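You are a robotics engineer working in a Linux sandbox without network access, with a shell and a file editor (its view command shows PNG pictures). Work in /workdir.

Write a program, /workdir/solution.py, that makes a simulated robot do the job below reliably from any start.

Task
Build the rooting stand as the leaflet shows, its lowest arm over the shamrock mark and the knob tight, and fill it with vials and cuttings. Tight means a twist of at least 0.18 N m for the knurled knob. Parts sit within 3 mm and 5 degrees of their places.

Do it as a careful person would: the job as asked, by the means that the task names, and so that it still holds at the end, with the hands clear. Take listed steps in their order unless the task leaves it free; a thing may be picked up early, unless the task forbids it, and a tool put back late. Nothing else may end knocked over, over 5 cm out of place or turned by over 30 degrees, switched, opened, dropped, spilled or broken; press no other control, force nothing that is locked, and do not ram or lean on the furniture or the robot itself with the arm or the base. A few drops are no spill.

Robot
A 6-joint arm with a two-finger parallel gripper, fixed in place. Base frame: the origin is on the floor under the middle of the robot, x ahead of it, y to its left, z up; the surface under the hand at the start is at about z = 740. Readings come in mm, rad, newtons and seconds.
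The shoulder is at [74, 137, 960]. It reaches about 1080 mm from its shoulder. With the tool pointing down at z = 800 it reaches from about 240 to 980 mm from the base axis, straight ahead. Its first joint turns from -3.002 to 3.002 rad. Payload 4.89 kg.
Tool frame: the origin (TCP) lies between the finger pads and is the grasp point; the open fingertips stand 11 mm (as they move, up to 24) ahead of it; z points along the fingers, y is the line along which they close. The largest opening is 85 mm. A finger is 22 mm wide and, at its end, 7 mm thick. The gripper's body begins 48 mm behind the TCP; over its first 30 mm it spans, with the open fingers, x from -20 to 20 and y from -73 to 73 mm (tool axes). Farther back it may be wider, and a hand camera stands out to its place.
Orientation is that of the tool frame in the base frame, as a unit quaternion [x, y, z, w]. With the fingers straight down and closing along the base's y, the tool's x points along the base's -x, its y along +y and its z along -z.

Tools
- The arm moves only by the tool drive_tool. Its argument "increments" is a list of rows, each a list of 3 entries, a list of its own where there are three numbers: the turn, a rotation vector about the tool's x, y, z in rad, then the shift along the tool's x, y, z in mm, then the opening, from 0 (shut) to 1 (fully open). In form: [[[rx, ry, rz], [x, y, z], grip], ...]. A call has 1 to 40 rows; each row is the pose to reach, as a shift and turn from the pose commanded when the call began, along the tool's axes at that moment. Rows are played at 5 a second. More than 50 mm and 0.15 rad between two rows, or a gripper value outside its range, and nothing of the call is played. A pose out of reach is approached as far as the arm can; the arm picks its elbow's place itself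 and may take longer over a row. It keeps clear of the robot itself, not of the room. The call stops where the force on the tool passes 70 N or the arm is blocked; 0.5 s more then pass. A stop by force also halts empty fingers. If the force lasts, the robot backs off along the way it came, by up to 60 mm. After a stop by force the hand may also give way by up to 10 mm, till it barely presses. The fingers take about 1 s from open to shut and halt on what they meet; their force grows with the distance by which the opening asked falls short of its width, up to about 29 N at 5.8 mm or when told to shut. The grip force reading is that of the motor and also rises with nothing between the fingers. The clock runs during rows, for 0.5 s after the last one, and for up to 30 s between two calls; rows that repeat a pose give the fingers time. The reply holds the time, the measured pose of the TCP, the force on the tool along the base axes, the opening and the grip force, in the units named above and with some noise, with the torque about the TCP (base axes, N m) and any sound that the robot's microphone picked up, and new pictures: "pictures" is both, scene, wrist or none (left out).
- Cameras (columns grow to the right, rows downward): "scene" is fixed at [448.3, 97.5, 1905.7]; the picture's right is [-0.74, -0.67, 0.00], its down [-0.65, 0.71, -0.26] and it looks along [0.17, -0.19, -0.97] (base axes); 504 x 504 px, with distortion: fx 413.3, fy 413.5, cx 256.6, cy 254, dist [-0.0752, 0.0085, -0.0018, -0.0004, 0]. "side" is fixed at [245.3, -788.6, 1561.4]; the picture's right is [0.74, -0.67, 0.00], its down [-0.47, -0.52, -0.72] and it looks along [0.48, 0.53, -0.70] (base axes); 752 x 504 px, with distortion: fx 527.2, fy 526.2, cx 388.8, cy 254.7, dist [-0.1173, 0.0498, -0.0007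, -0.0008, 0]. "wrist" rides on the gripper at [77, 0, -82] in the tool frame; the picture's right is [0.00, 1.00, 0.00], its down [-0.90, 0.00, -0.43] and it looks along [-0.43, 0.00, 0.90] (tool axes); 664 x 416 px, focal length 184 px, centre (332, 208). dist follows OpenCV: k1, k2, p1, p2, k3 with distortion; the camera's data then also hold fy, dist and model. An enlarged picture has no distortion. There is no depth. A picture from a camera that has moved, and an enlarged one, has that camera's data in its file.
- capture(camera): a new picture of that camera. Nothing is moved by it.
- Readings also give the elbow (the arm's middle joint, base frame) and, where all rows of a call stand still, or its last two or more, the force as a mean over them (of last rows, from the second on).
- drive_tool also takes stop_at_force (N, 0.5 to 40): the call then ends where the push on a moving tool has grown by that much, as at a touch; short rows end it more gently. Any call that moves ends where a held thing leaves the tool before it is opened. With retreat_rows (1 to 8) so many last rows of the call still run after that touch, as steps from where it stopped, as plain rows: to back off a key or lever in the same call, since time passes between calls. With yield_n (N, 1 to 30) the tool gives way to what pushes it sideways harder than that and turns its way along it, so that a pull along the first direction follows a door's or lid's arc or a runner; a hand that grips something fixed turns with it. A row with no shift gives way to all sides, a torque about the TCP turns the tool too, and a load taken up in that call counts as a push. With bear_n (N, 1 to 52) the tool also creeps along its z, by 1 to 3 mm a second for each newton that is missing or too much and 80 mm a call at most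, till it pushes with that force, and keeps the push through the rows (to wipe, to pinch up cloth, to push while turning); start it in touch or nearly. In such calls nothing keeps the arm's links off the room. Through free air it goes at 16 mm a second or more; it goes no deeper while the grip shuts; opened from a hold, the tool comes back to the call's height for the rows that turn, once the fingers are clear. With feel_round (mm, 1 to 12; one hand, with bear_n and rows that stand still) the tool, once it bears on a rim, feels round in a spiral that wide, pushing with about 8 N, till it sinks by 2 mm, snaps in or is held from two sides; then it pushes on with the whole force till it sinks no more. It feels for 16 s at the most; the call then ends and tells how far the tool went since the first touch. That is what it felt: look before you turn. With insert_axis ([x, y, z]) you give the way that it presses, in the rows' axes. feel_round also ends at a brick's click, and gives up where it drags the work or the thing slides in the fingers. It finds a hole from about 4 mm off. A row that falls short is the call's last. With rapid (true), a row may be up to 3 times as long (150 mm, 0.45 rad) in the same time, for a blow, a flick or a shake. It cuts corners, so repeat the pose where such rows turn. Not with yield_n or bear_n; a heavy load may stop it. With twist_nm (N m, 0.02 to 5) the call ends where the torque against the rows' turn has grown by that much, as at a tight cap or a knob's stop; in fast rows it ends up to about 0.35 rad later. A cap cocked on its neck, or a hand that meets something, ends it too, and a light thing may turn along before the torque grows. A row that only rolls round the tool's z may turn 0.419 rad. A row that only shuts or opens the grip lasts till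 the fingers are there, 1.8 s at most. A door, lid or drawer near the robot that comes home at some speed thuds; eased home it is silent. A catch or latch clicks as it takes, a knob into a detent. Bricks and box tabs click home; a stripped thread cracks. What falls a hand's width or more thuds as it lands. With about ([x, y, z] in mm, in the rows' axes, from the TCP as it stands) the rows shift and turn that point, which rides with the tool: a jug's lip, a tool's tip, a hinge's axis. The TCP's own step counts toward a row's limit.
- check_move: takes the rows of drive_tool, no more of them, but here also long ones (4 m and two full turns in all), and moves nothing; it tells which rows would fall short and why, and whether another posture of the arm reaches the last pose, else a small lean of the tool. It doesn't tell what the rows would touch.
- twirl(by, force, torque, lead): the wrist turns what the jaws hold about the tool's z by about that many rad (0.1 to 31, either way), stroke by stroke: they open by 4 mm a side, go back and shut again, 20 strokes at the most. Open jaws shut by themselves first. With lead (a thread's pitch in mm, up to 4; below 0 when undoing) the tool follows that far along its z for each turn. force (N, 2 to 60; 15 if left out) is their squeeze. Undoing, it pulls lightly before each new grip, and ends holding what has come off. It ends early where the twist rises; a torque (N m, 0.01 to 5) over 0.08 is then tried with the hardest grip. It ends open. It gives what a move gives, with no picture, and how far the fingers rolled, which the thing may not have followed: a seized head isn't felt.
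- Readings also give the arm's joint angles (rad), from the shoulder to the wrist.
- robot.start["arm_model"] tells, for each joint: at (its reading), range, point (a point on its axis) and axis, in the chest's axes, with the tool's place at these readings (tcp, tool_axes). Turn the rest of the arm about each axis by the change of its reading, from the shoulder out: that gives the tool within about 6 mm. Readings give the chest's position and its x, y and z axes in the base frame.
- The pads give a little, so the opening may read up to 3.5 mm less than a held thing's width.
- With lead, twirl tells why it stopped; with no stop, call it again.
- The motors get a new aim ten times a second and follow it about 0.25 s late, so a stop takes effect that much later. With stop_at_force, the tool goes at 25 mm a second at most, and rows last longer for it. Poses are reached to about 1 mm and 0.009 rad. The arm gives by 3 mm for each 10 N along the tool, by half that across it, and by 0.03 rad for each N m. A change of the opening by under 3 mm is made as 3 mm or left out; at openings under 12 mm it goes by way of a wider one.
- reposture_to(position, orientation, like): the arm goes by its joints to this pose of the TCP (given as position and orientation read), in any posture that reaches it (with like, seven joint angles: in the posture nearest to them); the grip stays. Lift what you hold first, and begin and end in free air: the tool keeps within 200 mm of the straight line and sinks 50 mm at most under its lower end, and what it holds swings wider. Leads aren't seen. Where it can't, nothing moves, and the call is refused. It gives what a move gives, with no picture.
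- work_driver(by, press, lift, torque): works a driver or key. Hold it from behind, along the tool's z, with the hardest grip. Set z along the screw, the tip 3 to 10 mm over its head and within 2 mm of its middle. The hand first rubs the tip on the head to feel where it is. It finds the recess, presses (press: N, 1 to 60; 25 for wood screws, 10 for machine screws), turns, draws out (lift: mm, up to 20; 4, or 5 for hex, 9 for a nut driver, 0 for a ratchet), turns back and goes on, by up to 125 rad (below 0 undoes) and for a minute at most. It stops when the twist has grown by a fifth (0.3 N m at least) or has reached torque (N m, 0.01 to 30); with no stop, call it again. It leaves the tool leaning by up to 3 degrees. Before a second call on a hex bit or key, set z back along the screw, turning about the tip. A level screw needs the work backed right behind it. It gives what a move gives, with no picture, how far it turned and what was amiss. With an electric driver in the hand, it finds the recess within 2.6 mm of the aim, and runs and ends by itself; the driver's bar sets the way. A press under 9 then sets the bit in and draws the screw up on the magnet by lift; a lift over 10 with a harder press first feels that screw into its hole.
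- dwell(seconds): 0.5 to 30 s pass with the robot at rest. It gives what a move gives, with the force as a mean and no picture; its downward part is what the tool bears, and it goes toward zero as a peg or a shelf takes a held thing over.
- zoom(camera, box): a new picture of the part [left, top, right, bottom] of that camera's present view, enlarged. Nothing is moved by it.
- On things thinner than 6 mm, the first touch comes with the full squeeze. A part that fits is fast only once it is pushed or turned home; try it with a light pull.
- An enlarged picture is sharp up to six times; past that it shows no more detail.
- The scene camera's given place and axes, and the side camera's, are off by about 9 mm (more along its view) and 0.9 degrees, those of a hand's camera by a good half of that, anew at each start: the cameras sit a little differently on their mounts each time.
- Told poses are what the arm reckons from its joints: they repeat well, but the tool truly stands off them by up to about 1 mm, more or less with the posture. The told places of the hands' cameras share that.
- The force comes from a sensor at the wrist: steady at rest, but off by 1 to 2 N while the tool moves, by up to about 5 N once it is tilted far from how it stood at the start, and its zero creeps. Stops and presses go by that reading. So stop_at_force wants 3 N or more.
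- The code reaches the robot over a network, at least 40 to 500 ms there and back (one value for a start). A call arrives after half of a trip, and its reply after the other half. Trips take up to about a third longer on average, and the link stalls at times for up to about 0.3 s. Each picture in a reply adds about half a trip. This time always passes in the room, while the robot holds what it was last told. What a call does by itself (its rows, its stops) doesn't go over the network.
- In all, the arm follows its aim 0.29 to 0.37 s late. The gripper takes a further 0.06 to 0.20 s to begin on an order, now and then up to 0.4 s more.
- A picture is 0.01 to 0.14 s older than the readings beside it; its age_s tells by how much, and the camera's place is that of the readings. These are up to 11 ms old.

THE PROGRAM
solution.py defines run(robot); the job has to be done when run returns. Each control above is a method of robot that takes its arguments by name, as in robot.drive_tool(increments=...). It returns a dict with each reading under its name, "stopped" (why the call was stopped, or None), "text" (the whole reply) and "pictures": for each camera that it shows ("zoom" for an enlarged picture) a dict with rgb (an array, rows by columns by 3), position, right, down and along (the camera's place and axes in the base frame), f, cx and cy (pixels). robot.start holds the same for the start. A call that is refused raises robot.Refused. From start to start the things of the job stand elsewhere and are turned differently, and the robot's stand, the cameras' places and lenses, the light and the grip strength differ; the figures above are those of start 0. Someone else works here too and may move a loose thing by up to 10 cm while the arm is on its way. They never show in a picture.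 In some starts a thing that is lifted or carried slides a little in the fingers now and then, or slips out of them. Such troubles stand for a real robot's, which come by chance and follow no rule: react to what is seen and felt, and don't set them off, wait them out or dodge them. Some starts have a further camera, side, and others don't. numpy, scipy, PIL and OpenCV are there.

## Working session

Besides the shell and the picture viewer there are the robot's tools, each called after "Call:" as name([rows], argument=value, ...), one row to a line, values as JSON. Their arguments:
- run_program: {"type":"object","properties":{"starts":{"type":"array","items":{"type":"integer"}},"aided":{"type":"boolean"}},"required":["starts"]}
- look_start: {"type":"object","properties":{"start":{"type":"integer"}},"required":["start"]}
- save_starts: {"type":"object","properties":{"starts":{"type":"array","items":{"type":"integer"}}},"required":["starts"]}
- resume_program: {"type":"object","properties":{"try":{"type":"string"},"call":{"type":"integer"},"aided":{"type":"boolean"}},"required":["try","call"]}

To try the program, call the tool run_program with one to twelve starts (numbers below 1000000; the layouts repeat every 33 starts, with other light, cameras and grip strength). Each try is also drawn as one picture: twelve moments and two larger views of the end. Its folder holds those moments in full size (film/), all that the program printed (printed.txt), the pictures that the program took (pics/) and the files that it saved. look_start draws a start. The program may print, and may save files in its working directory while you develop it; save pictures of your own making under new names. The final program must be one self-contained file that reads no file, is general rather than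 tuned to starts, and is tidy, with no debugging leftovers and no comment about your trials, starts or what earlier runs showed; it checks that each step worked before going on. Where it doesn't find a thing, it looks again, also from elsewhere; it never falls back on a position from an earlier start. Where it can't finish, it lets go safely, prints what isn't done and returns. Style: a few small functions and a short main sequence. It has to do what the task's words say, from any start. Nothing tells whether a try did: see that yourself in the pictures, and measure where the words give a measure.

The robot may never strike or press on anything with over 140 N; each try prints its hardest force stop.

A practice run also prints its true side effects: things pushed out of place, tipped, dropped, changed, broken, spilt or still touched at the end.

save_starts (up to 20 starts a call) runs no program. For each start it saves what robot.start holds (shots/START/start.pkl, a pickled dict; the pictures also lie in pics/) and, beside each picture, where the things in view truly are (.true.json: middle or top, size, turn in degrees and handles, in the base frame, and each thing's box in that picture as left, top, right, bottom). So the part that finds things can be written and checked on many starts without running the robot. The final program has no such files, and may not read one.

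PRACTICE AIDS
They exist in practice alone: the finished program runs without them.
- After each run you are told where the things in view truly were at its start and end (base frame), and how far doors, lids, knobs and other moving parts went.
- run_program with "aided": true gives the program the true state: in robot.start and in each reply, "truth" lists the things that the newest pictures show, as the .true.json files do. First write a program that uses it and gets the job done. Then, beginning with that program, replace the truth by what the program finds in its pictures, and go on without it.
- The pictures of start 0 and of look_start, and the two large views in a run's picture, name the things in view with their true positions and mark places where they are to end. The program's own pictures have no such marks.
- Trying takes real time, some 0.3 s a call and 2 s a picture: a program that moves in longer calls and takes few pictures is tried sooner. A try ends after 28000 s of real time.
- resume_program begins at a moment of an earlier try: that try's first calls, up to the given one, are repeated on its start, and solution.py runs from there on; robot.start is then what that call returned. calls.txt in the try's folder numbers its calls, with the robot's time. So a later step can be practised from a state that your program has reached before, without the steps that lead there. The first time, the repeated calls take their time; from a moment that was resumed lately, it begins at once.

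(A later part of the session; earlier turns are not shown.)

```bash
cd /workdir && cat dev/p5_hand.py dev/p6_bench.py
```

```text
# ---------------------------------------------------------------- moving

OPEN = 85.0
SQUEEZE = 9.0   # how much narrower than a thing the fingers are told to be


class Setback(Exception):
    """A step went wrong in a way that a fresh look and another try may mend."""


class Blocked(Setback):
    """The hand did not get where it was sent."""


def line(start, end, step):
    """Poses on the straight way to end, no more than step mm apart."""
    move = unscrew(inv(start) @ end)
    count = int(max(norm(move[:3]) / step, norm(move[3:]) * 330 / step)) + 1
    return [start @ screw(move * k / count) for k in range(1, count + 1)]


def hand_spheres(opening):
    """The hand as spheres (x, y, z, radius) in the tool frame, with a little to spare except at the pads."""
    tip, half = fingertip(opening), opening / 2
    finger = [(x, half + 3.5, tip - back, 3.5) for x in (-8, 0, 8) for back in (3, 9, 16, 23, 30)]
    finger += [(x, half + out, tip - back, 8) for x in (-7, 7) for out, back in ((8, 30), (9, 40), (17, 44), (24, 52))]
    finger += [(x, half * share + 12, tip * share - 77 + 32 * share, 9) for x in (-12, 12) for share in (0.3, 0.6, 0.85)]
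    finger += [(0, 0.6 * half + 38, 0.5 * tip - 58, 16), (0, 58, -70 - half / 3, 16), (0, 36, -82, 22)]
    body = [(0, 0, z, 42) for z in (-105, -130, -155)] + [(0, 0, z, 54) for z in (-190, -228, -262)]
    body += [(80, 0, -90, 25), (52, 0, -106, 22)] + [(-47, y, z, 20) for y in (-8, 8) for z in (-77, -103)]
    return np.array(finger + [(x, -y, z, r) for x, y, z, r in finger] + body)


FOREARM = np.array([(0, 7, z, 58) for z in range(-360, 1, 40)] + [(0, 55, 0, 56), (0, -15, 0, 56)]
                   + [(0, y, -392, 75) for y in (0, 70, 140)])
WRIST = np.array([(-15, 0, 0, 55), (25, 0, 0, 55), (60, 0, 0, 50), (0, -40, 0, 54)])


class Hand:
    """The robot's controls in terms of tool poses. The load is the held thing, posed in the tool frame."""

    def __init__(self, robot):
        self.robot, self.arm, self.camera = robot, Kinematics(robot.start), Camera()
        self.opening, self.load = OPEN, None
        self.note(robot.start)

    def note(self, reply):
        self.pose = screw(np.r_[reply["position"], Rotation.from_quat(reply["orientation"]).as_rotvec()])
        self.width, self.force = reply["width"], np.array(reply["force"])
        return reply

    @property
    def held(self):
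        """The load in the base frame, as a list of one thing or none."""
        return [Thing(self.load.kind, self.pose @ self.load.pose)] if self.load else []

    @property
    def span(self):
        return self.width if self.load else self.opening

    def play(self, poses, **options):
        """Drives through poses; returns why it was stopped, or None."""
        while len(poses):
            moves = [unscrew(inv(self.pose) @ pose) for pose in poses[:40]]
            moves = moves[:1] + list(itertools.takewhile(lambda move: norm(move[3:]) < 2.5, moves[1:]))
            rows = [[move[3:].tolist(), move[:3].tolist(), self.opening / OPEN] for move in moves]
            reply = self.note(self.robot.drive_tool(increments=rows, **options))
            miss, poses = unscrew(inv(poses[len(rows) - 1]) @ self.pose), poses[len(rows):]
            trace("  play", len(rows), *options.values(), reply["position"], "miss", miss[:3], np.degrees(miss[3:]), "F", self.force, "T", reply["wrist_torque"], "w", self.width, "t", reply["clock"], reply["stopped"] or "", reply.get("sound") or "")  # dev
            if self.load and self.width < self.opening + 2:
                self.load = None
                raise Setback("it slipped out")
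            if reply["stopped"] or norm(miss[:3]) > 4 or norm(miss[3:]) > 0.03:
                return reply["stopped"] or "fell short"
        return None

    def glide(self, path):
        if self.play([*path, path[-1], path[-1]]):
            raise Blocked("the way was blocked")

    def move(self, *poses, step=30):
        """Straight moves through free air."""
        self.glide([pose for start, end in zip((self.pose, *poses), poses) for pose in line(start, end, step)])

    def feel(self, pose, step, force):
        """A straight move that ends at a touch; returns whether it did."""
        return bool(self.play(line(self.pose, pose, step), stop_at_force=force))

    def set_fingers(self, opening):
        self.opening = opening
        self.play([self.pose] * 3)

    def shoot(self, centre=None, radius=None):
        """A view of a ball of some radius, or else of all that lies ahead of the fingers."""
        box = np.array([132.0, 0, 532, 250])
        if centre is not None:
            local = apply(inv(self.pose @ self.camera.mount), centre)[0]
            distance, focal = norm(local), self.robot.start["pictures"]["wrist"]["f"]
            half = np.clip(focal * radius * distance / max(local[2], 1) ** 2, 35, 208) * np.array([664 / 416, 1])
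            middle = np.clip(focal * local[:2] / max(local[2], 1) + (332, 208), half, (664, 416) - half)
            box = np.r_[middle - half, middle + half]
        picture = self.robot.zoom(camera="wrist", box=box.tolist())["pictures"]["zoom"]
        keep(picture, self)  # dev
        return View(picture, self.camera, self.pose, self.width)


class Room:
    """The free room among some things, above a floor."""

    def __init__(self, arm, things, floor):
        self.arm, self.floor = arm, floor
        self.tree = cKDTree(np.vstack([np.zeros((1, 3))] + [thing.cloud for thing in things]), 32, balanced_tree=False)

    def gaps(self, tools, opening, load=None):
        """For tool poses: the least gap (negative where blocked or out of reach), and how awkward each is."""
        angles, hand = self.arm.joints(tools), hand_spheres(opening)
        if load is not None:
            points = np.unique((load.cloud / 8).round(), axis=0) * 8
            hand = np.vstack([hand, np.insert(points, 3, 5, axis=1)])
        heights = tools[:, 2, :3] @ hand[:, :3].T + tools[:, 2, 3:] - hand[:, 3] - self.floor
        least, cost = np.where(np.isnan(angles[:, 0]), -99, heights.min(1)), np.zeros(len(tools))
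        free = least > 0
        if free.any():
            parts = (FOREARM, WRIST, hand)
            centres = np.hstack([apply(frame, part[:, :3]) for frame, part in zip(self.arm.frames(angles[free]), parts)])
            radii, gaps = np.vstack(parts)[:, 3], centres[..., 2] - self.floor
            for group, reach in ((radii < 10, 32), (radii >= 10, 95)):
                gaps[:, group] = np.minimum(gaps[:, group], self.tree.query(centres[:, group], distance_upper_bound=reach)[0])
            least[free] = (gaps - radii).min(1)
            crowding = np.clip(1 - (gaps - radii) / np.clip(2 * radii, 5, 30), 0, 2) ** 3
            cost[free] = crowding.sum(1) + 2 * self.arm.strain(angles[free])
        return least, cost

    def cost(self, stages):
        """How awkward tool poses are, summed over stages of (poses, opening); infinite where blocked."""
        total = np.zeros(len(stages[0][0]))
        for tools, opening in stages:
            alive = np.isfinite(total)
            least, cost = self.gaps(tools[alive], opening)
            total[alive] += np.where(least > 0.3, cost / len(stages), np.inf)
        return total

    def swing(self, start, end, step):
        """Poses on the way that the joints take, no more than step mm apart."""
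        ends = self.arm.joints(np.array([start, end]))
        if np.isnan(ends).any():
            return np.array(line(start, end, step))
        poses = self.arm.frames(np.linspace(*ends, 200))[2]
        moves = inv(poses[:-1]) @ poses[1:]
        way = np.maximum(norm(moves[:, :3, 3], axis=1), 330 * Rotation.from_matrix(moves[:, :3, :3]).magnitude())
        way = np.r_[0, np.cumsum(way + 1e-9)]
        shares = np.interp(np.linspace(0, way[-1], int(way[-1] / step) + 2), way, np.linspace(0, 1, 200))[1:]
        return self.arm.frames(ends[0] + np.outer(shares, ends[1] - ends[0]))[2]

    def route(self, start, end, opening, load, headroom):
        """Way points from start to end that keep well clear, crossing no lower than headroom."""
        def lifted(pose, height):
            rise = max(height - pose[2, 3], 0)
            inward = (self.arm.shoulder - pose[:3, 3]) * (1, 1, 0)
            options = [shift(*rise * UP + share * inward) @ pose for share in (0, 0.05, -0.1, 0.1, -0.2, 0.2, 0.3)]
            return next((option for option in options if not np.isnan(self.arm.joints(option)).any()), pose)

        best, best_gap = None, 0
        wanted = min(25, 0.9 * self.gaps(np.array([start, end]), opening, load)[0].min())
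        for height in range(int(headroom), int(headroom) + 400, 50):
            stops = [start, lifted(start, height), lifted(end, height), end]
            path = np.vstack([self.swing(a, b, 10) for a, b in zip(stops, stops[1:])])
            gaps = self.gaps(path, opening, load)[0]
            away = np.minimum(*(norm(path[:, :3, 3] - pose[:3, 3], axis=1) for pose in (start, end)))
            gap = (gaps - np.minimum(25, wanted + 0.1 * away)).min()
            if gap >= 0:
                return stops
            if gaps[away > 15].min(initial=99) > best_gap:
                best, best_gap = stops, gaps[away > 15].min(initial=99)
        if best is None:
            raise Blocked("there is no free way")
        return best


# ---------------------------------------------------------------- keeping track of the table

RACKS = ("tall rack", "low rack")
PARTS = ("arm", "collar", "washer", "sleeve", "spacer", "knob", "vial")
CUTTINGS = ("spider", "purple")
LEAFLET_TOP = 260


class Bench:
    """What is known of the table: the stand (foot first), the loose things and the leaflet."""

    def __init__(self, hand):
        self.hand, self.level, self.stand, self.loose, self.boards, self.failed = hand, 740.0, [], [], None, []
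        scene = hand.robot.start["pictures"]["scene"]
        aim = scene["position"] + np.multiply(scene["along"], (self.level - scene["position"][2]) / scene["along"][2])
        self.facing = np.clip(bearing(aim - hand.arm.shoulder), -62, 62)
        self.centre = self.polar(self.facing, 600, 0)[:3, 3]

    @property
    def things(self):
        return [*self.stand, *self.loose, *(self.boards or ())]

    @property
    def screens(self):
        return self.things + self.hand.held

    def room(self, without=None):
        floor = self.level + (LEAFLET_TOP if self.boards is None else 0)
        return Room(self.hand.arm, [thing for thing in self.things if thing is not without], floor)

    def distrust(self, tools):
        """A cost for tool poses near those that have failed."""
        total = np.zeros(len(tools))
        for pose in self.failed:
            near = norm(tools[:, :3, 3] - pose[:3, 3], axis=1) < 25
            total += 2.0 * near * ramp((tools[:, :3, :3] * pose[:3, :3]).sum((1, 2)), 2.8, 0.3)
        return total

    def polar(self, azimuth, radius, height):
        return shift(*self.hand.arm.shoulder[:2], self.level + height) @ turn("z", azimuth) @ shift(radius)

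    def first_free(self, poses, gap=5):
        """The first of some poses at which the hand stands free, or None."""
        gaps = self.room().gaps(np.array(poses), self.hand.span, self.hand.load)[0]
        return poses[np.argmax(gaps > gap)] if gaps.max() > gap else None

    def travel(self, pose):
        """Goes to a pose over the things on the table."""
        hand, room = self.hand, self.room()
        far = norm(pose[:2, 3] - hand.pose[:2, 3]) > 110
        stops = room.route(hand.pose, pose, hand.span, hand.load, self.level + (150 if far else 0))
        hand.glide([pose for start, end in zip(stops, stops[1:]) for pose in room.swing(start, end, 45)])

    def visit(self, poses, centre=None, radius=None):
        """Views from those of the poses that can be reached."""
        views = []
        for pose in poses:
            if self.first_free([pose]) is not None:
                with contextlib.suppress(Blocked):
                    self.travel(pose)
                    views.append(self.hand.shoot(centre, radius))
        if not views:
            raise Setback("there is no place to look from")
        return views

    def survey_views(self):
        rings = ((480, 180, 0, (-51, -17, 17, 51)), (720, 180, -5, (46, 23, 0, -23, -46)),
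                 (800, 20, 10, (-40, -20, 0, 20, 40)))
        return self.visit([self.polar(self.facing + azimuth, radius, 370) @ pointing(heading, tilt)
                           for radius, heading, tilt, azimuths in rings for azimuth in azimuths])

    def round_views(self, centre, distance, radius, count=6):
        """Views of a centre, with the camera aimed at it from several sides."""
        azimuth, poses = bearing(centre - self.hand.arm.shoulder), []
        for heading, tilts in ((60, (45, 60)), (90, (0, 25)), (135, (-5, -20)), (180, (0, -20)), (270, (0, 25)), (300, (45, 60))):
            lenses = pointing(azimuth + heading, np.array(tilts)) @ self.hand.camera.mount
            lenses[:, :3, 3] = centre - distance * lenses[:, :3, 2]
            poses.append(self.first_free(lenses @ inv(self.hand.camera.mount)))
        poses = [pose for pose in poses if pose is not None]
        return self.visit([poses[k] for k in np.unique(np.arange(count) * len(poses) // count) if poses], centre, radius)

    def learn_grey(self, views, centre):
        points = centre + np.insert(np.stack(grid(*[np.arange(-250, 250, 8.0)] * 2), -1), 2, 0, axis=1)[None]
        self.hand.camera.grey = np.median(np.vstack([tint(view.sample(points))[view.shows(points)] for view in views]), 0)

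    def get_bearings(self):
        """Finds the foot and the camera's true place, then maps everything."""
        hand = self.hand
        hand.set_fingers(OPEN)
        views = self.survey_views()
        self.learn_grey(views, self.centre)
        foot = find_foot(Patch(views, self.centre, 600, self.level))
        if foot is None:
            raise Setback("the foot is not to be seen")
        close = self.round_views(foot.middle, 335, 125)
        self.learn_grey(close, foot.pose[:3, 3])
        foot = find_foot(Patch(close, foot.middle, 220, self.level)) or foot
        for some in (close, close + views):
            calibrate(hand.camera, foot, some)
        fit(foot, close, (3, 3, 1, 0.01, 0.01, 3), reaches=(2, 1))
        trace("calibrated", foot.support, foot.pose[:3, 3], unscrew(inv(Camera().mount) @ hand.camera.mount), "facing", self.facing)  # dev
        if foot.support < 0.65:
            raise Setback("the foot's pictures do not agree")
        self.level, self.stand = foot.pose[2, 3], [foot]
        self.boards = [board for board in [find_leaflet(views + close, self.level)] if board]
        self.map(views + close, self.centre, 720)

    def map(self, views, centre, radius):
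        """Replaces what is known of the loose things within a square."""
        whole = radius > 500
        self.loose = [thing for thing in self.loose if abs(thing.middle - centre)[:2].max() > radius - 50
                      or thing.kind in RACKS and not whole and self.is_there(thing, views)]
        patch = Patch(views, centre, radius, self.level, self.boards)
        for kinds in (RACKS, PARTS, CUTTINGS):
            self.loose += detect(kinds, patch, self.things)
        if whole:
            self.spots = patch.points[::10, ::10][ndimage.minimum_filter(patch.grey, 45)[::10, ::10] > 0.5]
        trace("map", [(thing.kind, thing.middle.round(), round(thing.support, 2)) for thing in self.things if abs(thing.middle - centre)[:2].max() < radius])  # dev

    def is_there(self, thing, views):
        """False if the views show that a thing has gone from its place."""
        sure = np.hstack([measure(thing, view, set(self.screens) - {thing}, 2.5)[3] for view in views])
        return len(sure) < 30 or sure.mean() > 0.35

    def rescan(self, centre):
        """Looks anew at what lies around a place."""
        centre = np.r_[centre[:2], self.level]
        views = self.round_views(centre, 380, 230, 4)
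        if not self.is_there(self.stand[0], views):
            self.find_stand()
        self.map(views, centre, 210)

    def find_stand(self):
        """Finds the stand after it has been moved."""
        views = self.round_views(self.stand[0].middle, 400, 210)
        foot = find_foot(Patch(views, self.stand[0].middle, 260, self.level, self.hand.held), self.stand)
        if foot is None or foot.support < 0.5:
            raise Setback("the stand is not to be seen")
        move = foot.pose @ inv(self.stand[0].pose)
        trace("stand moved", foot.support, foot.pose[:3, 3], unscrew(inv(self.stand[0].pose) @ foot.pose))  # dev
        for part in self.stand:
            part.pose = move @ part.pose

    def refit_stand(self, views):
        """Corrects the stand's pose by some views; if it has been moved, finds it and calls for a new plan."""
        foot, before = self.stand[0], self.stand[0].pose
        if not self.is_there(foot, views):
            self.find_stand()
            raise Setback("the stand has been moved")
        fit(foot, views, (3, 3, 0.3, 0.01, 0.01, 0.7), self.screens, (4, 2, 1), self.stand[1:])
        trace("stand", foot.support, unscrew(inv(before) @ foot.pose)[:3], np.degrees(unscrew(inv(before) @ foot.pose)[5]))  # dev
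```

```bash
cd /workdir && cat dev/p7_plan.py dev/p8_act.py dev/main.py
```

```text
# ---------------------------------------------------------------- choosing grips

SPARE = 14.0    # how much wider than a thing the fingers open
BACK = 45.0     # how far from a thing the hand stands before and after gripping it
DETOUR = 12.0   # the cost of putting a thing down for another grip


def pad_chord(grip, width, wall):
    """How much of the wall's line of contact is sure to lie on the pads."""
    heights = np.arange(wall[0], wall[1], 0.25)
    lines = np.stack(np.broadcast_arrays(np.array([[-1.0], [1.0]]), 0, heights), -1)
    x, _, z = np.moveaxis(apply(inv(grip), lines), -1, 0)
    return 0.25 * ((abs(x) < 11) & (z < fingertip(width)) & (z > fingertip(width) - 36)).all(0).sum()


class Hold:
    """The grips for a kind of thing as tool poses in its frame, the best first.

    The pads close across width on the wall between two heights, their lowest corner at one of the given heights.
    """

    def __init__(self, kind, width, wall, heights, best_tilts):
        self.width, self.spins, options = width, turn("z", np.arange(0, 360, 360 if kind == "arm" else 12)), []
        for tilt, height, depth in itertools.product(range(-126, 127, 9), heights, (0, -3, -6, 4)):
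            side = 1 if tilt >= 0 else -1
            corner = shift(side * (min(0.23 * (abs(tilt) - 48), 9) + depth), 0, height)
            grip = corner @ pointing(0, tilt) @ shift(11 * side, 0, -fingertip(width))
            chord, cost = pad_chord(grip, width, wall), abs(np.subtract(best_tilts, tilt)).min() / 50
            if kind == "arm" and depth == 0:
                options += [(shift(place) @ turn("z", way) @ grip, cost + place / 40)
                            for place in (0, 15, 30, 45, 60) for way in (0, 180)]
            elif kind != "arm" and chord >= 3:
                options.append((grip, cost + 8 / min(chord, 12) + abs(depth) / 8))
        grips, costs = map(np.array, zip(*options))
        spheres = hand_spheres(width)
        squeeze = spheres[:, 3] - cKDTree(SHAPES[kind].cloud).query(apply(grips, spheres[:, :3]))[0]
        costs += np.clip(squeeze - 0.7, 0, None).sum(1) / 3
        self.grips, self.costs = grips[np.argsort(costs)], np.sort(costs)


HOLDS = {hold[0]: Hold(*hold) for hold in (
    ("collar", 44, (0, 6.5), [1.5], [54]), ("washer", 32, (1, 8), [1.5], [45]), ("spacer", 28, (1, 15), [3], [50]),
    ("sleeve", 28, (1, 39), [14, 24], [54]), ("knob", 30.6, (0, 17), [4], [0]), ("arm", 35.4, (0, 12), [1.5], [45]),
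    ("vial", 30, (60, 72), [62], [0]),
    ("spider", 26, (0, 13.5), [2], [-72, 85]), ("purple", 26, (0, 13.5), [2], [-72, 85]))}
REVERSIBLE = ("sleeve", "spacer", "washer", "arm")


class Step:
    """A thing to put on the stand: its seat on an earlier step's thing, and how far above the seat it comes free."""

    def __init__(self, kind, host, seat, way):
        self.kind, self.host, self.seat, self.way, self.thing = kind, host, seat, way, None

    @property
    def target(self):
        return self.host.thing.pose @ self.seat


def raised(poses, height):
    return shift(z=height) @ poses


def backed(poses, way=BACK):
    return poses @ shift(z=-way)


def frames_of(thing):
    """The poses that describe a thing equally well; the first spin has the y axis level."""
    poses = [thing.pose]
    if thing.kind in REVERSIBLE and thing.pose[2, 2] < 0.7:
        poses.append(thing.pose @ shift(z=thing.shape.high[2]) @ turn("x", 180))
    if thing.kind != "arm":
        poses = [pose @ turn("z", bearing(pose[2, :2])) for pose in poses]
    return np.vstack([pose @ HOLDS[thing.kind].spins for pose in poses])


def pick_costs(bench, room, thing, tools):
    width = HOLDS[thing.kind].width
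    stages = [(tools, width)] + [(backed(tools, way), width + SPARE) for way in (0, 20, BACK)]
    return room.cost(stages + [(raised(tools, height), width) for height in (20, BACK)]) + bench.distrust(tools)


def place_costs(bench, room, step, tools):
    width = HOLDS[step.kind].width
    stages = [(raised(tools, height), width) for height in np.linspace(0, step.way + 15, 3 + int(step.way / 40))]
    costs = room.cost(stages + [(backed(tools, way), width + SPARE) for way in (0, 20, BACK)])
    if step.kind == "knob":
        costs[norm(tools[:, :2, 3] - step.target[:2, 3], axis=1) + 50 * (1 + tools[:, 2, 2]) > 2.5] = np.inf
    return costs + bench.distrust(tools)


def pairs(frames, grips):
    return (frames[:, None] @ grips).reshape(-1, 4, 4)


def choose_pick(bench, step):
    """The cost, thing, frame and grip of the best way to take something for a step."""
    hold, room, best = HOLDS[step.kind], bench.room(), (np.inf, None, None, None)
    things = {thing: bench.room(without=thing) for thing in bench.loose if thing.kind == step.kind}
    for first in range(0, len(hold.grips), 10):
        grips, costs = hold.grips[first:first + 10], hold.costs[first:first + 10]
        if costs[0] + 1 > best[0]:
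            break
        placing = place_costs(bench, room, step, pairs(step.target @ hold.spins, grips)).reshape(-1, len(grips)).min(0)
        for thing, around in things.items():
            frames = frames_of(thing)
            totals = pick_costs(bench, around, thing, pairs(frames, grips)).reshape(-1, len(grips))
            totals += costs + np.minimum(placing, DETOUR) + 20 * max(0.7 - thing.support, 0)
            i, j = np.unravel_index(totals.argmin(), totals.shape)
            if totals[i, j] < best[0]:
                best = (totals[i, j], thing, frames[i], grips[j])
                note = (thing.kind, thing.middle.round(), "cost", best[0], "grip", costs[j], "place", placing[j], "tilt", round(bearing([-grips[j, 2, 2], grips[j, 2, 0]])), "at", grips[j, :3, 3].round())  # dev
    if best[1]: trace("choice", *note)  # dev
    return best


# ---------------------------------------------------------------- handling things

def home_in(bench, thing, grip):
    """Brings the open hand in front of a loose thing, measuring its pose on the way."""
    hand, before = bench.hand, thing.middle
    front = backed(thing.pose @ grip)
    hover = bench.first_free([raised(backed(front, back), rise) for rise, back in ((80, 0), (50, 40), (0, 80), (0, 40))])
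    bench.travel(front if hover is None else hover)
    views = [hand.shoot(thing.middle, 120)]
    fit(thing, views, slack_of(thing.kind), bench.things, (6, 3, 1))
    near = [other for other in bench.loose if other.kind not in CUTTINGS and norm(other.middle - before) < 120]
    trace("hover", thing.support, thing.middle - before, [other.kind for other in near if not bench.is_there(other, views)])  # dev
    if thing.support < 0.4 or norm(thing.middle - before) > 8 or not all(bench.is_there(other, views) for other in near):
        bench.rescan(before)
        raise Setback("things have been moved")
    bench.travel(backed(thing.pose @ grip))
    views.append(hand.shoot(thing.middle, thing.shape.radius + 10))
    fit(thing, views, slack_of(thing.kind), bench.things, (4, 2, 1))
    trace("front", thing.support, thing.middle - before)  # dev
    if thing.support < 0.4:
        bench.rescan(before)
        raise Setback("it is no longer there")


def take(bench, thing, grip):
    """Grips a loose thing and lifts it."""
    hand, width = bench.hand, HOLDS[thing.kind].width
    bench.failed.append(thing.pose @ grip)
    hand.opening = width + SPARE
    home_in(bench, thing, grip)
    tool = thing.pose @ grip
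    hand.move(backed(tool, 30))
    hand.feel(tool, 4, 5)
    if norm(hand.pose[:3, 3] - tool[:3, 3]) < 3:
        hand.set_fingers(width - SQUEEZE)
    if not -4.5 < hand.width - width < 2.5:
        let_go(hand, width)
        bench.rescan(thing.middle)
        raise Setback("the grip missed")
    bench.loose.remove(thing)
    hand.load = Thing(thing.kind, inv(hand.pose) @ thing.pose)
    hand.feel(raised(hand.pose, BACK), 5, 12)
    bench.failed.pop()


def let_go(hand, width):
    hand.load = None
    hand.set_fingers(width + SPARE)
    hand.move(backed(hand.pose), step=10)


def measure_load(bench):
    """Corrects the held thing's pose in the fingers."""
    hand = bench.hand
    thing, = hand.held
    view = hand.shoot(thing.middle, thing.shape.radius + 12)
    for slack, reaches in (((2, 0.3, 2, 0.5, 2, 0.5), (3, 2, 1)), ((6, 0.5, 6, 2, 20, 2), (12, 8, 4, 2, 1))):
        guess = fit(Thing(thing.kind, hand.held[0].pose), [view], slack, reaches=reaches, held=True)
        thing = guess if guess.support > thing.support + 0.05 else thing
        if thing.support > 0.7:
            break
    change = unscrew(inv(hand.pose) @ thing.pose @ inv(hand.load.pose))  # dev
    trace("load", thing.support, (inv(hand.pose) @ thing.pose - hand.load.pose)[:3, 3], np.degrees(change[3:]))  # dev
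    if thing.support > 0.35:
        hand.load.pose = inv(hand.pose) @ thing.pose
    return thing.support > 0.35


def put_down(bench):
    """Lays the held thing on a free spot within easy reach."""
    hand, room, kind = bench.hand, bench.room(), bench.hand.load.kind
    clear = room.tree.query(bench.spots)[0]
    spots = bench.spots[np.argsort(abs(norm(bench.spots - hand.arm.shoulder, axis=1) - 600) - 2 * np.minimum(clear, 130))]
    frames, costs = [], []
    for (k, tilt), drop in itertools.product(enumerate(RESTS.get(kind, (83,))), (0, 4, 8)):
        spins = HOLDS[kind].spins if tilt % 180 else np.eye(4)[None]
        frames.append(pairs(pairs(shift(*spots[:40:8].T), turn("z", np.arange(0, 360, 30))),
                            raised(resting(kind, tilt), drop) @ spins))
        costs += [3 * k + drop] * len(frames[-1])
    frames = np.vstack(frames)
    costs = costs + pick_costs(bench, room, hand.load, frames @ inv(hand.load.pose))
    thing = Thing(kind, frames[costs.argmin()])
    tool = thing.pose @ inv(hand.load.pose)
    trace("put down", kind, thing.middle, costs.min())  # dev
    if np.isinf(costs.min()):
        raise Setback("there is no way to put it down")
    bench.travel(raised(tool, BACK))
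    hand.move(raised(tool, 20))
    hand.feel(raised(tool, -12), 2, 4)
    let_go(hand, HOLDS[kind].width)
    bench.rescan(thing.middle)


def line_up(bench, step):
    """Carries the held thing over its seat and measures both; returns the tool pose that seats it."""
    hand, spins = bench.hand, HOLDS[step.kind].spins
    costs = place_costs(bench, bench.room(), step, step.target @ spins @ inv(hand.load.pose))
    if np.isinf(costs.min()):
        return None

    def seated():
        return step.target @ spins[costs.argmin()] @ inv(hand.load.pose)

    top, foot = max(part.cloud[:, 2].max() for part in bench.stand), bench.stand[0]
    rise = top + 20 - Thing(step.kind, step.target).cloud[:, 2].min()
    bench.failed.append(seated())
    if rise > step.way + 35:
        bench.travel(raised(seated(), rise))
        bench.refit_stand([hand.shoot(foot.middle, 130)])
    entry = apply(step.target, UP * (step.way + SHAPES[step.kind].low[2] - 30))[0]
    sides = [bench.first_free([raised(seated(), step.way + up) @ shift(0, side, -20) for up in (20, 45, 70, 110)])
             for side in (-45, 45)]
    views = bench.visit([pose for pose in sides if pose is not None] or [raised(seated(), rise)], entry, 85)
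    bench.refit_stand(views)
    host = step.host.thing
    if host is not foot:
        before = host.middle  # dev
        fit(host, views, (1.5, 1.5, 0.5, 0.5, 0.5, 1.5), bench.screens, (3, 2, 1))
        trace("host", host.support, host.middle - before)  # dev
    return seated() if measure_load(bench) else None


def slide_home(hand, tool, way):
    """Lowers the held thing to the pose that seats it, giving way to what it rubs on; returns the way left."""
    idle, aside = hand.force, np.zeros(3)
    for force in (5, 5, 7, 9, 11):
        height = hand.pose[2, 3] - tool[2, 3]
        stops = [(max(min(height, way - 26), 6), 2), (6, 5), (-2.5, 1.5)]
        path = [hand.pose]
        for end, pace in stops:
            if end < height:
                path += line(path[-1], shift(*aside) @ raised(tool, end), pace)
        hand.play(path[1:], stop_at_force=force)
        if hand.pose[2, 3] - tool[2, 3] < 2:
            break
        aside = (hand.pose[:3, 3] - tool[:3, 3] + 0.15 * (hand.force - idle)) * (1, 1, 0)
        hand.play([shift(*aside) @ raised(tool, hand.pose[2, 3] - tool[2, 3] + 1)] * 2)
    trace("slid", hand.pose[:3, 3] - tool[:3, 3], hand.force - idle)  # dev
    return hand.pose[2, 3] - tool[2, 3]


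def screw_home(hand, tool, way):
    """Sets the knob on the stud and turns it tight; returns the way left."""
    hand.feel(raised(tool, way - 8), 1, 4)
    hand.load = None
    for _ in range(5):
        reply = hand.note(hand.robot.twirl(by=31, force=20, torque=0.23, lead=1.25))
        trace("twirl", reply["text"].replace("\n", " | "), hand.pose[:3, 3] - tool[:3, 3])  # dev
        if "torque" in str(reply["stopped"]) or hand.pose[2, 3] - tool[2, 3] < 1.5:
            break
    return hand.pose[2, 3] - tool[2, 3]


def is_seated(bench, step):
    """Whether a picture shows the step's thing at its seat; if so, it counts as a part of the stand."""
    thing = Thing(step.kind, step.target)
    views = [bench.hand.shoot(thing.middle, thing.shape.radius + 20)]
    fit(thing, views, (1, 1, 1, 1, 1, 3), bench.things, (3, 2, 1))
    off = unscrew(inv(step.target) @ thing.pose)
    trace("seated", step.kind, thing.support, off[:3], np.degrees(off[3:]))  # dev
    if thing.support > 0.35:
        step.thing = Thing(step.kind, step.target @ turn("z", np.degrees(off[5]) * (step.kind == "arm")))
        bench.stand.append(step.thing)
    return step.thing is not None


def deliver(bench, step):
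    """Seats the held thing."""
    hand = bench.hand
    tool = line_up(bench, step)
    if tool is None:
        put_down(bench)
        raise Setback("it needs another grip")
    bench.travel(raised(tool, step.way + 18))
    hand.move(raised(tool, step.way + 5), step=10)
    if (screw_home if step.kind == "knob" else slide_home)(hand, tool, step.way) > 3:
        hand.feel(raised(hand.pose, step.way + 20 - (hand.pose[2, 3] - tool[2, 3])), 5, 15)
        raise Setback("it did not go home")
    let_go(hand, HOLDS[step.kind].width)
    if not is_seated(bench, step):
        raise Setback("it is not at its seat")
    bench.failed.pop()


def do_step(bench, step):
    if bench.hand.load is None:
        _, thing, frame, grip = choose_pick(bench, step)
        if thing is None:
            raise Setback("none can be taken")
        thing.pose = frame
        take(bench, thing, grip)
    deliver(bench, step)


# ---------------------------------------------------------------- the job

# From the foot up: each part, the height of its seat over the table, and its turn from the shamrock.
STACK = (("collar", 26, 0), ("sleeve", 38, 0), ("arm", 78, 0), ("spacer", 90, 0), ("arm", 106, 90),
         ("spacer", 118, 0), ("arm", 134, 180), ("spacer", 146, 0), ("arm", 162, 270), ("washer", 174, 0),
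         ("knob", 183, 0))


def leaflet_steps(foot):
    base = Step("foot", None, None, 0)
    base.thing = foot
    stack = [Step(kind, base, shift(z=height) @ turn("z", yaw), foot.shape.high[2] - height) for kind, height, yaw in STACK]
    vials = [Step("vial", arm, shift(75, 0, -48), 60) for arm in stack if arm.kind == "arm"]
    return stack + vials + [Step(kind, vial, shift(z=72), 33) for kind, vial in zip(CUTTINGS * 2, vials)]


def run(robot):
    global _BENCH  # dev
    bench = Bench(Hand(robot))
    _BENCH = bench  # dev
    bench.get_bearings()
    for k, step in enumerate(leaflet_steps(bench.stand[0])):
        for attempt in range(4):
            trace("STEP", k, step.kind, attempt)  # dev
            try:
                do_step(bench, step)
                break
            except Setback as trouble:
                trace("SETBACK", trouble)  # dev
                print(k, step.kind, trouble)
        else:
            return
    bench.hand.move(raised(bench.hand.pose, 80))
    print("done")
```

```bash
cd /workdir && ls runs/013 runs/013/* | head -30; grep -v "view \|  play" runs/013/*7*/trace.txt | cut -c1-260 | head -150
```

```text
ls: cannot access 'runs/013': No such file or directory
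ls: cannot access 'runs/013/*': No such file or directory
grep: runs/013/*7*/trace.txt: No such file or directory
```

```bash
cd /workdir && cat dev/rp.py dev/show.py dev/dbg.py dev/t5.py dev/t7.py dev/dims.py; nproc; free -g
```

```text
import glob, os
def trace(*a): pass
def keep(*a): pass
for f in sorted(glob.glob('dev/p[1-9]_*.py'))+['dev/dbg.py']: exec(compile(open(f).read(),f,'exec'))
def records(run,s):
    R=[]
    with open(f'runs/{run:03d}_start{s}/views.pkl','rb') as f:
        while True:
            try: R.append(pickle.load(f))
            except EOFError: return R
def mkview(r,cam):
    p=dict(r['pic']); p['rgb']=cv2.imdecode(p['rgb'],1); return View(p,cam,r['tool'],r['width'])
def start_of(s): return pickle.load(open(f'shots/{s if s<20 else 0}/start.pkl','rb'))
def load(run,s):
    R=records(run,s); cam=Camera(); cam.mount,cam.grey=R[-1]['mount'],R[-1]['grey']
    return R,cam,[mkview(r,cam) for r in R]
def things(st,keys=('stand','loose','boards')): return [Thing(k,p) for key in keys for k,p in st[key]]
def truth(s):
    T={}
    for f in glob.glob(f'shots/{s%33}/pics/*.true.json'):
        for t in json.load(open(f))['things']: T[(t['name'],round(t['centre'][0]/10),round(t['centre'][1]/10))]=t
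    return list(T.values())
exec(open('dev/rp.py').read())
def show(run,s,n,R=None,reach=1.5):
    R=R or records(run,s); r=R[n]; cam=Camera(); cam.mount,cam.grey=r['mount'],r['grey']; v=mkview(r,cam)
    T=things(r['state'])+([Thing(r['load'][0],r['tool']@r['load'][1])] if r['load'] else [])
    im=overlay(v,[t for t in T if t.kind!='leaflet'],reach,1,T); cv2.putText(im,f'{s}:{n}',(5,20),0,.7,(255,255,0),2); return im
if sys.argv[0].endswith('show.py'):
    ims=[]; C={}
    for a in sys.argv[2:]:
        s,ns=a.split(':'); R=records(int(sys.argv[1]),int(s)); ims+=[show(0,s,int(n),R) for n in ns.split(',')]
    sheet(ims,'pics/a.png',3 if len(ims)!=4 else 2)
import pickle, time, sys, json
from PIL import Image
def overlay(view, things, reach=1.5, scale=2, others=(), crop=None, edges=True):
    im=cv2.resize(view.rgb,None,fx=scale,fy=scale,interpolation=cv2.INTER_CUBIC); allp=[]
    def dot(p,c,r=1): cv2.circle(im,tuple(np.round(((p+.5)*scale-.5)*8).astype(int).tolist()),int(r*8),c,-1,cv2.LINE_AA,3)
    for t in things:
        P,N,off,sure,pix=measure(t,view,[o for o in others if o is not t],reach)
        if not len(P): continue
        a=view.project(P)[0]; b=view.project(P+off[:,None]*N)[0]; allp.append(a)
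        for u,v,s in zip(a,b,sure):
            if edges and s>.3: dot(v,(0,255,255),.8)
            dot(u,(255,0,0) if s>.3 else (255,0,255),.8)
        if not edges: cv2.putText(im,'%s %.2f'%(t.kind,t.support),tuple((a.mean(0)*scale).astype(int).tolist()),0,.45,(255,255,0),1,cv2.LINE_AA)
    if crop is not None and allp:
        a=np.vstack(allp)*scale; lo=np.maximum(a.min(0)-crop,0).astype(int); hi=(a.max(0)+crop).astype(int); im=im[lo[1]:hi[1],lo[0]:hi[0]]
    return im
def sheet(ims,out,cols=3,maxw=2000):
    h=max(i.shape[0] for i in ims); w=max(i.shape[1] for i in ims)
    M=np.zeros((h*((len(ims)+cols-1)//cols),w*cols,3),np.uint8)
    for k,i in enumerate(ims): M[k//cols*h:k//cols*h+i.shape[0],k%cols*w:k%cols*w+i.shape[1]]=i
    im=Image.fromarray(M)
    if im.width>maxw: im=im.resize((maxw,int(im.height*maxw/im.width)),Image.LANCZOS)
    im.save(out)
def scatter(sets,title='',size=480):
    im=np.full((size,size,3),255,np.uint8); A=np.vstack([np.c_[x,y] for x,y,c,r in sets]); A=A[~np.isnan(A).any(1)]; lo,hi=A.min(0),A.max(0)
    for k in range(2):
        st=10**np.floor(np.log10((hi[k]-lo[k])/2+1e-9)); st*=5 if (hi[k]-lo[k])/st>14 else 1
        for g in np.arange(np.ceil(lo[k]/st)*st,hi[k],st):
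            u=int(20+(g-lo[k])/(hi[k]-lo[k])*(size-40))
            if k==0: cv2.line(im,(u,0),(u,size),(225,225,225)); cv2.putText(im,'%g'%g,(u-10,size-4),0,.35,(0,0,0))
            else: cv2.line(im,(0,size-u),(size,size-u),(225,225,225)); cv2.putText(im,'%g'%g,(0,size-u),0,.35,(0,0,0))
    for x,y,c,r in sets:
        for p in (np.c_[x,y]-lo)/(hi-lo)*(size-40)+20:
            if not np.isnan(p).any(): cv2.circle(im,(int(p[0]),size-int(p[1])),r,c,-1)
    cv2.putText(im,title,(40,14),0,.5,(0,0,0)); return im
exec(open('dev/rp.py').read())
class FakeRobot: pass
def fake_bench(run,s,rec=-1):
    R=records(run,s); rb=FakeRobot(); rb.start=start_of(s); b=Bench(Hand(rb)); st=R[rec]['state']
    b.level=st['level']; b.stand,b.loose,b.boards=(things(st,(k,)) for k in ('stand','loose','boards'))
    for t in b.things: t.support=.8
    return b
STACK=[("collar",26,0),("sleeve",38,0),("arm",78,0),("spacer",90,0),("arm",106,90),("spacer",118,0),("arm",134,180),("spacer",146,0),("arm",162,270),("washer",174,0),("knob",183,0)]
def mksteps(foot):
    base=Step('foot',None,None,0); base.thing=foot
    st=[Step(k,base,shift(z=h)@turn('z',y),195.5-h) for k,h,y in STACK]
    vi=[Step('vial',a,shift(75,0,-48),60) for a in st if a.kind=='arm']
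    return st+vi+[Step(k,v,shift(z=72),33) for k,v in zip(CUTTINGS*2,vi)]
if len(sys.argv)>1 and sys.argv[0].endswith('t5.py'):
  print({k:len(h.grips) for k,h in HOLDS.items()})
  for a in sys.argv[1:]:
    run,s=map(int,a.split(':')); b=fake_bench(run,s); out=[]; t0=time.time()
    for step in mksteps(b.stand[0]):
        log=[]; trace=lambda *a: log.append(a)
        c,t,fr,gr=choose_pick(b,step)
        if t is None: out.append(step.kind+':none'+str([(int(norm(t.middle[:2]-(60,0))),int((bearing(t.pose[:3,0 if t.kind=='arm' else 2])-bearing(t.middle-(60,0,0))+180)%360-180)) for t in b.loose if t.kind==step.kind])); step.thing=Thing(step.kind,step.target); continue
        l=log[-1]
        c>5 and out.append('%s%d %.1f/%.1f t%d r%d'%(step.kind,len(b.stand),c,l[8],l[10],norm(t.middle[:2]-(60,0))))
        b.loose.remove(t); step.thing=Thing(step.kind,step.target); b.stand.append(step.thing)
    print(s,'%ds'%(time.time()-t0),' | '.join(out),flush=True)
exec(open('dev/t5.py').read())
def near_views(run,s,p,n=2,size=300,rad=90):
    R,cam,V=load(run,s); T=things(R[-1]['state']); out=[]
    c=[(v.focal/v.project(p)[1]*min(1,.2+v.shows(p+np.array([[0,0,0],[40,0,0],[-40,0,0],[0,40,0],[0,-40,0.]])).mean()**3)*len(np.flatnonzero(unhidden(v,p[None]+20*UP,T[-1:]))),k) for k,v in enumerate(V)]
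    for _,k in sorted(c)[::-1][:n]:
        v=V[k]; u,d=v.project(p); h=v.focal*rad/d; sc=size/(2*h)
        M=np.array([[sc,0,size/2-sc*u[0]],[0,sc,size/2-sc*u[1]]]); out.append(cv2.warpAffine(v.rgb,M,(size,size),flags=cv2.INTER_CUBIC))
    return out
if sys.argv[0].endswith('t7.py'):
  ims=[]
  for a in sys.argv[1:]:
    run,s,kind,r=a.split(':'); b=fake_bench(int(run),int(s))
    t=min([t for t in b.loose if t.kind==kind],key=lambda t:abs(norm(t.middle[:2]-(60,0))-float(r)))
    print(a,t.middle.round(),t.pose[:3,2].round(2),[(o.kind,round(cKDTree(o.cloud).query(t.cloud)[0].min())) for o in b.things if o is not t and cKDTree(o.cloud).query(t.cloud)[0].min()<40])
    ims+=near_views(int(run),int(s),t.middle)
  sheet(ims,'pics/a.png',6)
def fit_dims(kind, build, theta, prior, cases, reaches=(3,2,1.5,1,1,1), slack=ON_TABLE):
    """cases: [(thing, views, others)]"""
    theta=np.array(theta,float); th0=theta.copy(); n=len(theta)
    for reach in reaches:
        SHAPES[kind]=sh=build(*theta); pert=[build(*(theta+.05*e)) for e in np.eye(n)]
        H=np.diag(np.array(prior,float)**-2); g=-(theta-th0)/np.array(prior,float)**2; res=[]
        for case in cases:
            t,views,others=case[:3]; sl=case[3] if len(case)>3 else slack
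            t.shape=sh; fit(t,views,sl,others,reaches=(reach,)); rows=[]
            for v in views:
                if v.project(t.middle)[1]<=20: continue
                eye=apply(inv(t.pose),v.pose[:3,3])[0]
                crisp=[i for i,s in enumerate(sh.solids) if s.crisp]
                for k,(p,nr,solid) in enumerate(contours(sh,eye)):
                    P=apply(t.pose,p); N=nr@t.pose[:3,:3].T
                    if not len(P): continue
                    seen=unhidden(v,P,others)
                    if not seen.any(): continue
                    P,N,nr=P[seen],N[seen],nr[seen]; off,sure,pix=find_edges(v,P,N,solid.colour,reach)
                    if k<len(crisp): h=lambda s:(nr@s.solids[crisp[k]].corners.T).max(1)
                    else: j=k-len(crisp); h=lambda s:(nr@s.holes[j//2][j%2].T).min(1)
                    D=np.stack([(h(q)-h(sh))/.05 for q in pert],1)
                    rows.append(np.c_[D,leverage(shift(*t.middle),P,N),off,sure,pix])
            if not rows: continue
            R=np.vstack(rows); off,sure,pix=R[:,-3:].T; J=R[:,:-3]; noise=4*np.hypot(.5*pix,.1)
            w=sure/(1+(off/np.maximum(.5*reach,.35*noise))**2)**2/noise**2
            A=(J.T*w)@J; b=(J.T*w)@off; A[n:,n:]+=np.diag(np.r_[sl[:3],np.radians(sl[3:])]**-2.)
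            K=A[:n,n:]@inv(A[n:,n:]); H+=A[:n,:n]-K@A[n:,:n]; g+=b[:n]-K@b[n:]
        theta=theta+np.linalg.solve(H,g)
    SHAPES[kind]=sh=build(*theta)
    for c in cases: c[0].shape=sh
    print(kind,theta.round(2),'+-',np.sqrt(np.diag(inv(H))).round(2),'support %.2f'%np.mean([c[0].support for c in cases]))
    return theta
2
               total        used        free      shared  buff/cache   available
Mem:               3           0           3           0           0           3
Swap:              0           0           0
```

```bash
cd /workdir && ls runs | tail -8; ls runs/013_start7; df -h . | tail -1; du -sh runs; grep -v "view \|  play" runs/013_start7/trace.txt | cut -c1-330 | head -110
```

```text
011_start5
011_start6
011_start7
011_start9
012_start0
012_start6
013_start2
013_start7
calls.txt
film
film.png
pics
printed.txt
solution.py
trace.txt
views.pkl
/dev/vda        252G  2.4G   79G   3% /
934M	runs
  48 calibrated 0.90 [310.48, 432.42, 739.64] [-0.6, 0.63, -8.22, 0.0, -0.0, 0.0] facing 44.41
  94 map [[foot [310.0, 433.0, 837.0] 0.90] [tall rack [721.0, 276.0, 760.0] 0.90] [low rack [647.0, 350.0, 755.0] 0.85] [knob [272.0, 603.0, 751.0] 0.91] [sleeve [74.0, 591.0, 760.0] 0.88] [vial [481.0, 487.0, 776.0] 0.85] [vial [745.0, 437.0, 776.0] 0.84] [spacer [326.0, 650.0, 748.0] 0.84] [vial [473.0, 211.0, 776.0] 0.84] [v
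  94 STEP 0 collar 0
  94 choice collar [473.0, 652.0, 746.0] cost 3.15 grip 2.46 place 0.25 tilt 54 at [-10.0, 0.0, 23.0]
 108 hover 0.78 [-1.58, 0.73, -0.02] []
 109 front 0.71 [-1.21, 0.31, 0.04]
 124 stand 0.73 [0.07, 0.15, 0.01] 0.01
 125 load 0.80 [0.46, 0.29, -0.86] [-0.04, 1.4, -0.06]
 138 slid [0.21, 0.48, 1.21] [0.7, -0.5, 1.7]
 141 seated collar 0.84 [0.27, 0.16, 0.6] [0.08, -0.06, -0.06]
 141 STEP 1 sleeve 0
 141 choice sleeve [74.0, 591.0, 760.0] cost 0.78 grip 0.67 place 0.11 tilt 54 at [-11.0, 0.0, 47.0]
 144 hover 0.91 [-1.33, -0.66, 0.01] []
 146 front 0.89 [-1.14, -0.56, -0.02]
 160 stand 0.57 [0.13, -0.33, 0.0] -0.05
 161 load 0.65 [0.71, 0.02, -0.1] [0.06, 0.18, 0.09]
 181 slid [0.18, 0.39, 0.57] [-0.1, -0.6, 1.2]
 184 seated sleeve 0.50 [0.27, 0.05, -0.14] [0.16, -0.22, -0.1]
 184 STEP 2 arm 0
 184 choice arm [213.0, 684.0, 746.0] cost 0.59 grip 0.18 place 0.22 tilt 36 at [-7.0, 0.0, 27.0]
 189 hover 0.92 [-0.47, -0.23, -0.01] []
 191 front 0.90 [-0.36, -0.05, -0.11]
 209 stand 0.45 [-0.0, 0.32, 0.0] -0.03
 210 load 0.97 [-0.18, 0.5, 0.74] [0.02, -0.34, -0.04]
 222 slid [-0.19, -0.48, -0.8] [-1.2, -0.1, 4.3]
 226 seated arm 0.64 [-0.63, 0.68, -0.19] [0.05, 0.53, -0.28]
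 226 STEP 3 spacer 0
 227 choice spacer [333.0, 882.0, 748.0] cost 1.03 grip 0.88 place 0.10 tilt 45 at [-10.0, 0.0, 28.0]
 232 hover 0.93 [0.32, 0.81, 0.0] []
 234 front 0.88 [0.23, 0.63, -0.04]
 251 stand 0.59 [-0.16, -0.17, -0.01] 0.79
 252 load 0.67 [-0.07, -0.06, 0.19] [-0.02, 0.5, -0.01]
 274 slid [0.15, 0.55, -0.47] [-0.4, -0.7, 5.7]
 278 seated spacer 0.64 [0.32, 0.24, 0.14] [-0.01, 0.12, 0.11]
 278 STEP 4 arm 0
 278 choice arm [40.0, 729.0, 746.0] cost 0.46 grip 0.18 place 0.14 tilt 36 at [7.0, -0.0, 27.0]
 281 hover 0.91 [0.38, -0.63, 0.0] []
 283 front 0.90 [0.29, -0.76, -0.15]
 299 stand 0.52 [0.2, -0.2, 0.03] 0.42
 300 load 0.41 [-0.13, 0.4, 0.0] [-0.12, -0.39, 0.15]
 310 slid [0.26, 0.27, -0.12] [0.3, 0.6, 1.1]
 314 seated arm 0.68 [-0.08, 0.76, -0.72] [0.03, -0.04, -1.28]
 314 STEP 5 spacer 0
 315 choice spacer [326.0, 650.0, 748.0] cost 1.00 grip 0.88 place 0.07 tilt 45 at [-10.0, 0.0, 28.0]
 317 hover 0.83 [-0.32, 0.38, 0.01] []
 319 front 0.83 [-0.25, 0.36, 0.04]
 335 stand 0.64 [-0.56, -0.1, -0.11] 0.21
 336 load 0.66 [0.16, 0.25, 0.26] [0.03, 0.49, 0.03]
 361 slid [0.75, -0.72, 0.04] [0.1, -1.0, 2.6]
 365 seated spacer 0.70 [0.09, 0.71, 0.18] [-0.13, 0.04, -0.08]
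 365 STEP 6 arm 0
 365 choice arm [371.0, 786.0, 746.0] cost 0.15 grip 0.00 place 0.00 tilt 45 at [9.0, -0.0, 26.0]
 369 hover 0.94 [-0.21, 0.26, 0.04] []
 371 front 0.91 [-0.3, 0.2, -0.01]
 385 stand 0.52 [-0.36, -0.3, -0.06] 0.10
 386 load 0.39 [-0.03, 0.39, 0.13] [-0.16, -0.16, 0.15]
 415 slid [-0.29, -0.92, -0.01] [-1.5, -0.7, 1.7]
 420 seated arm 0.70 [-0.12, -0.36, -0.26] [0.14, -0.15, -1.33]
 420 STEP 7 spacer 0
 420 choice spacer [527.0, 612.0, 747.0] cost 1.11 grip 0.88 place 0.04 tilt 45 at [-10.0, 0.0, 28.0]
 422 hover 0.85 [-0.45, -0.03, 0.01] []
 424 front 0.83 [-0.22, 0.15, 0.02]
 438 stand 0.78 [0.43, -0.15, -0.12] 0.07
 439 load 0.70 [0.16, 0.19, 0.35] [0.02, 0.46, 0.03]
 466 slid [0.21, -0.42, -0.28] [-0.2, -0.3, 1.4]
 472 seated spacer 0.61 [-0.17, 0.55, 0.06] [-0.09, -0.05, -0.01]
 472 STEP 8 arm 0
 472 choice arm [190.0, 926.0, 746.0] cost 1.63 grip 0.18 place 0.00 tilt 36 at [7.0, -0.0, 27.0]
 476 hover 0.95 [-0.88, 0.5, -0.0] []
 477 front 0.93 [-0.81, 0.48, -0.13]
 496 stand 0.66 [-0.65, 0.73, -0.14] -0.07
 497 load 0.40 [12.79, 0.12, -17.09] [-0.17, 28.71, 0.13]
 503 SETBACK the way was blocked
 503 STEP 8 arm 1
 511 stand 0.67 [0.08, -0.2, -0.06] -0.41
 512 load 0.45 [-12.39, -0.08, 17.16] [0.42, -20.05, -0.27]
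 553 slid [-0.1, -0.29, -0.32] [-1.0, -3.3, 4.3]
 561 seated arm 0.52 [-0.53, 0.25, -0.26] [-0.03, 0.09, -0.86]
 561 STEP 9 washer 0
 562 choice washer [385.0, 570.0, 744.0] cost 1.94 grip 1.68 place 0.10 tilt 45 at [-10.0, 0.0, 26.0]
 565 hover 0.66 [-0.23, 0.02, -0.01] []
 567 front 0.63 [-0.12, 0.02, -0.03]
 583 stand 0.61 [-0.1, -0.48, 0.03] 0.08
 584 load 0.83 [0.1, 0.0, 0.45] [-0.0, 0.24, 0.01]
 599 slid [-0.22, 0.03, -0.14] [-0.4, 0.6, 0.9]
 607 seated washer 0.76 [0.38, 0.22, -0.24] [-0.02, -0.05, -0.07]
 607 STEP 10 knob 0
 608 choice knob [272.0, 603.0, 751.0] cost 0.80 grip 0.67 place 0.01 tilt 0 at [-0.0, 0.0, 28.0]
 611 hover 0.87 [0.1, 0.45, 0.0] []
 613 front 0.72 [0.4, 0.26, -0.0]
 630 stand 0.70 [0.65, 0.02, -0.44] 0.13
 631 load 0.78 [1.19, -0.03, -1.54] [0.01, -0.32, 0.01]
 931 twirl clock: 715.1 | position: [310.5, 432.4, 957.8] | orientation: [0.792, 0.61, -0.005, 0.0] | force: [0.6, 0.3, 0.1] | mean force: [0.23, 0.23, 0.42] | wrist_torque: [-0.04, 0.07, -0.01] | width: 47.6 | finger_force: 0.0 | joint angles: [0.773, 0.086, 0.0, 1.97, 2.046, 1.567, 2.602] | elbow: [80.9, 30.0, 1383.0] | chest 
1133 twirl clock: 782.6 | position: [310.5, 432.7, 955.6] | orientation: [0.787, 0.616, -0.004, -0.004] | force: [0.8, 1.2, 1.2] | mean force: [0.63, 0.83, 0.83] | wrist_torque: [-0.17, 0.11, 0.01] | width: 47.6 | finger_force: 0.1 | joint angles: [0.77, 0.089, 0.0, 1.974, 2.054, 1.562, 2.583] | elbow: [82.0, 30.9, 1383.0] | che
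1222 twirl clock: 831.2 | position: [310.5, 432.7, 954.6] | orientation: [-0.427, 0.904, 0.002, -0.007] | force: [0.2, 0.3, 0.0] | mean force: [0.34, 0.38, 0.28] | wrist_torque: [-0.05, 0.02, 0.0] | width: 47.3 | finger_force: 0.0 | joint angles: [0.77, 0.091, 0.0, 1.974, 2.053, 1.562, -0.113] | elbow: [82.8, 32.1, 1382.9] | che
1226 SETBACK it did not go home
1226 STEP 10 knob 1
1229 SETBACK none can be taken
1229 STEP 10 knob 2
1232 SETBACK none can be taken
1232 STEP 10 knob 3
1235 SETBACK none can be taken
```

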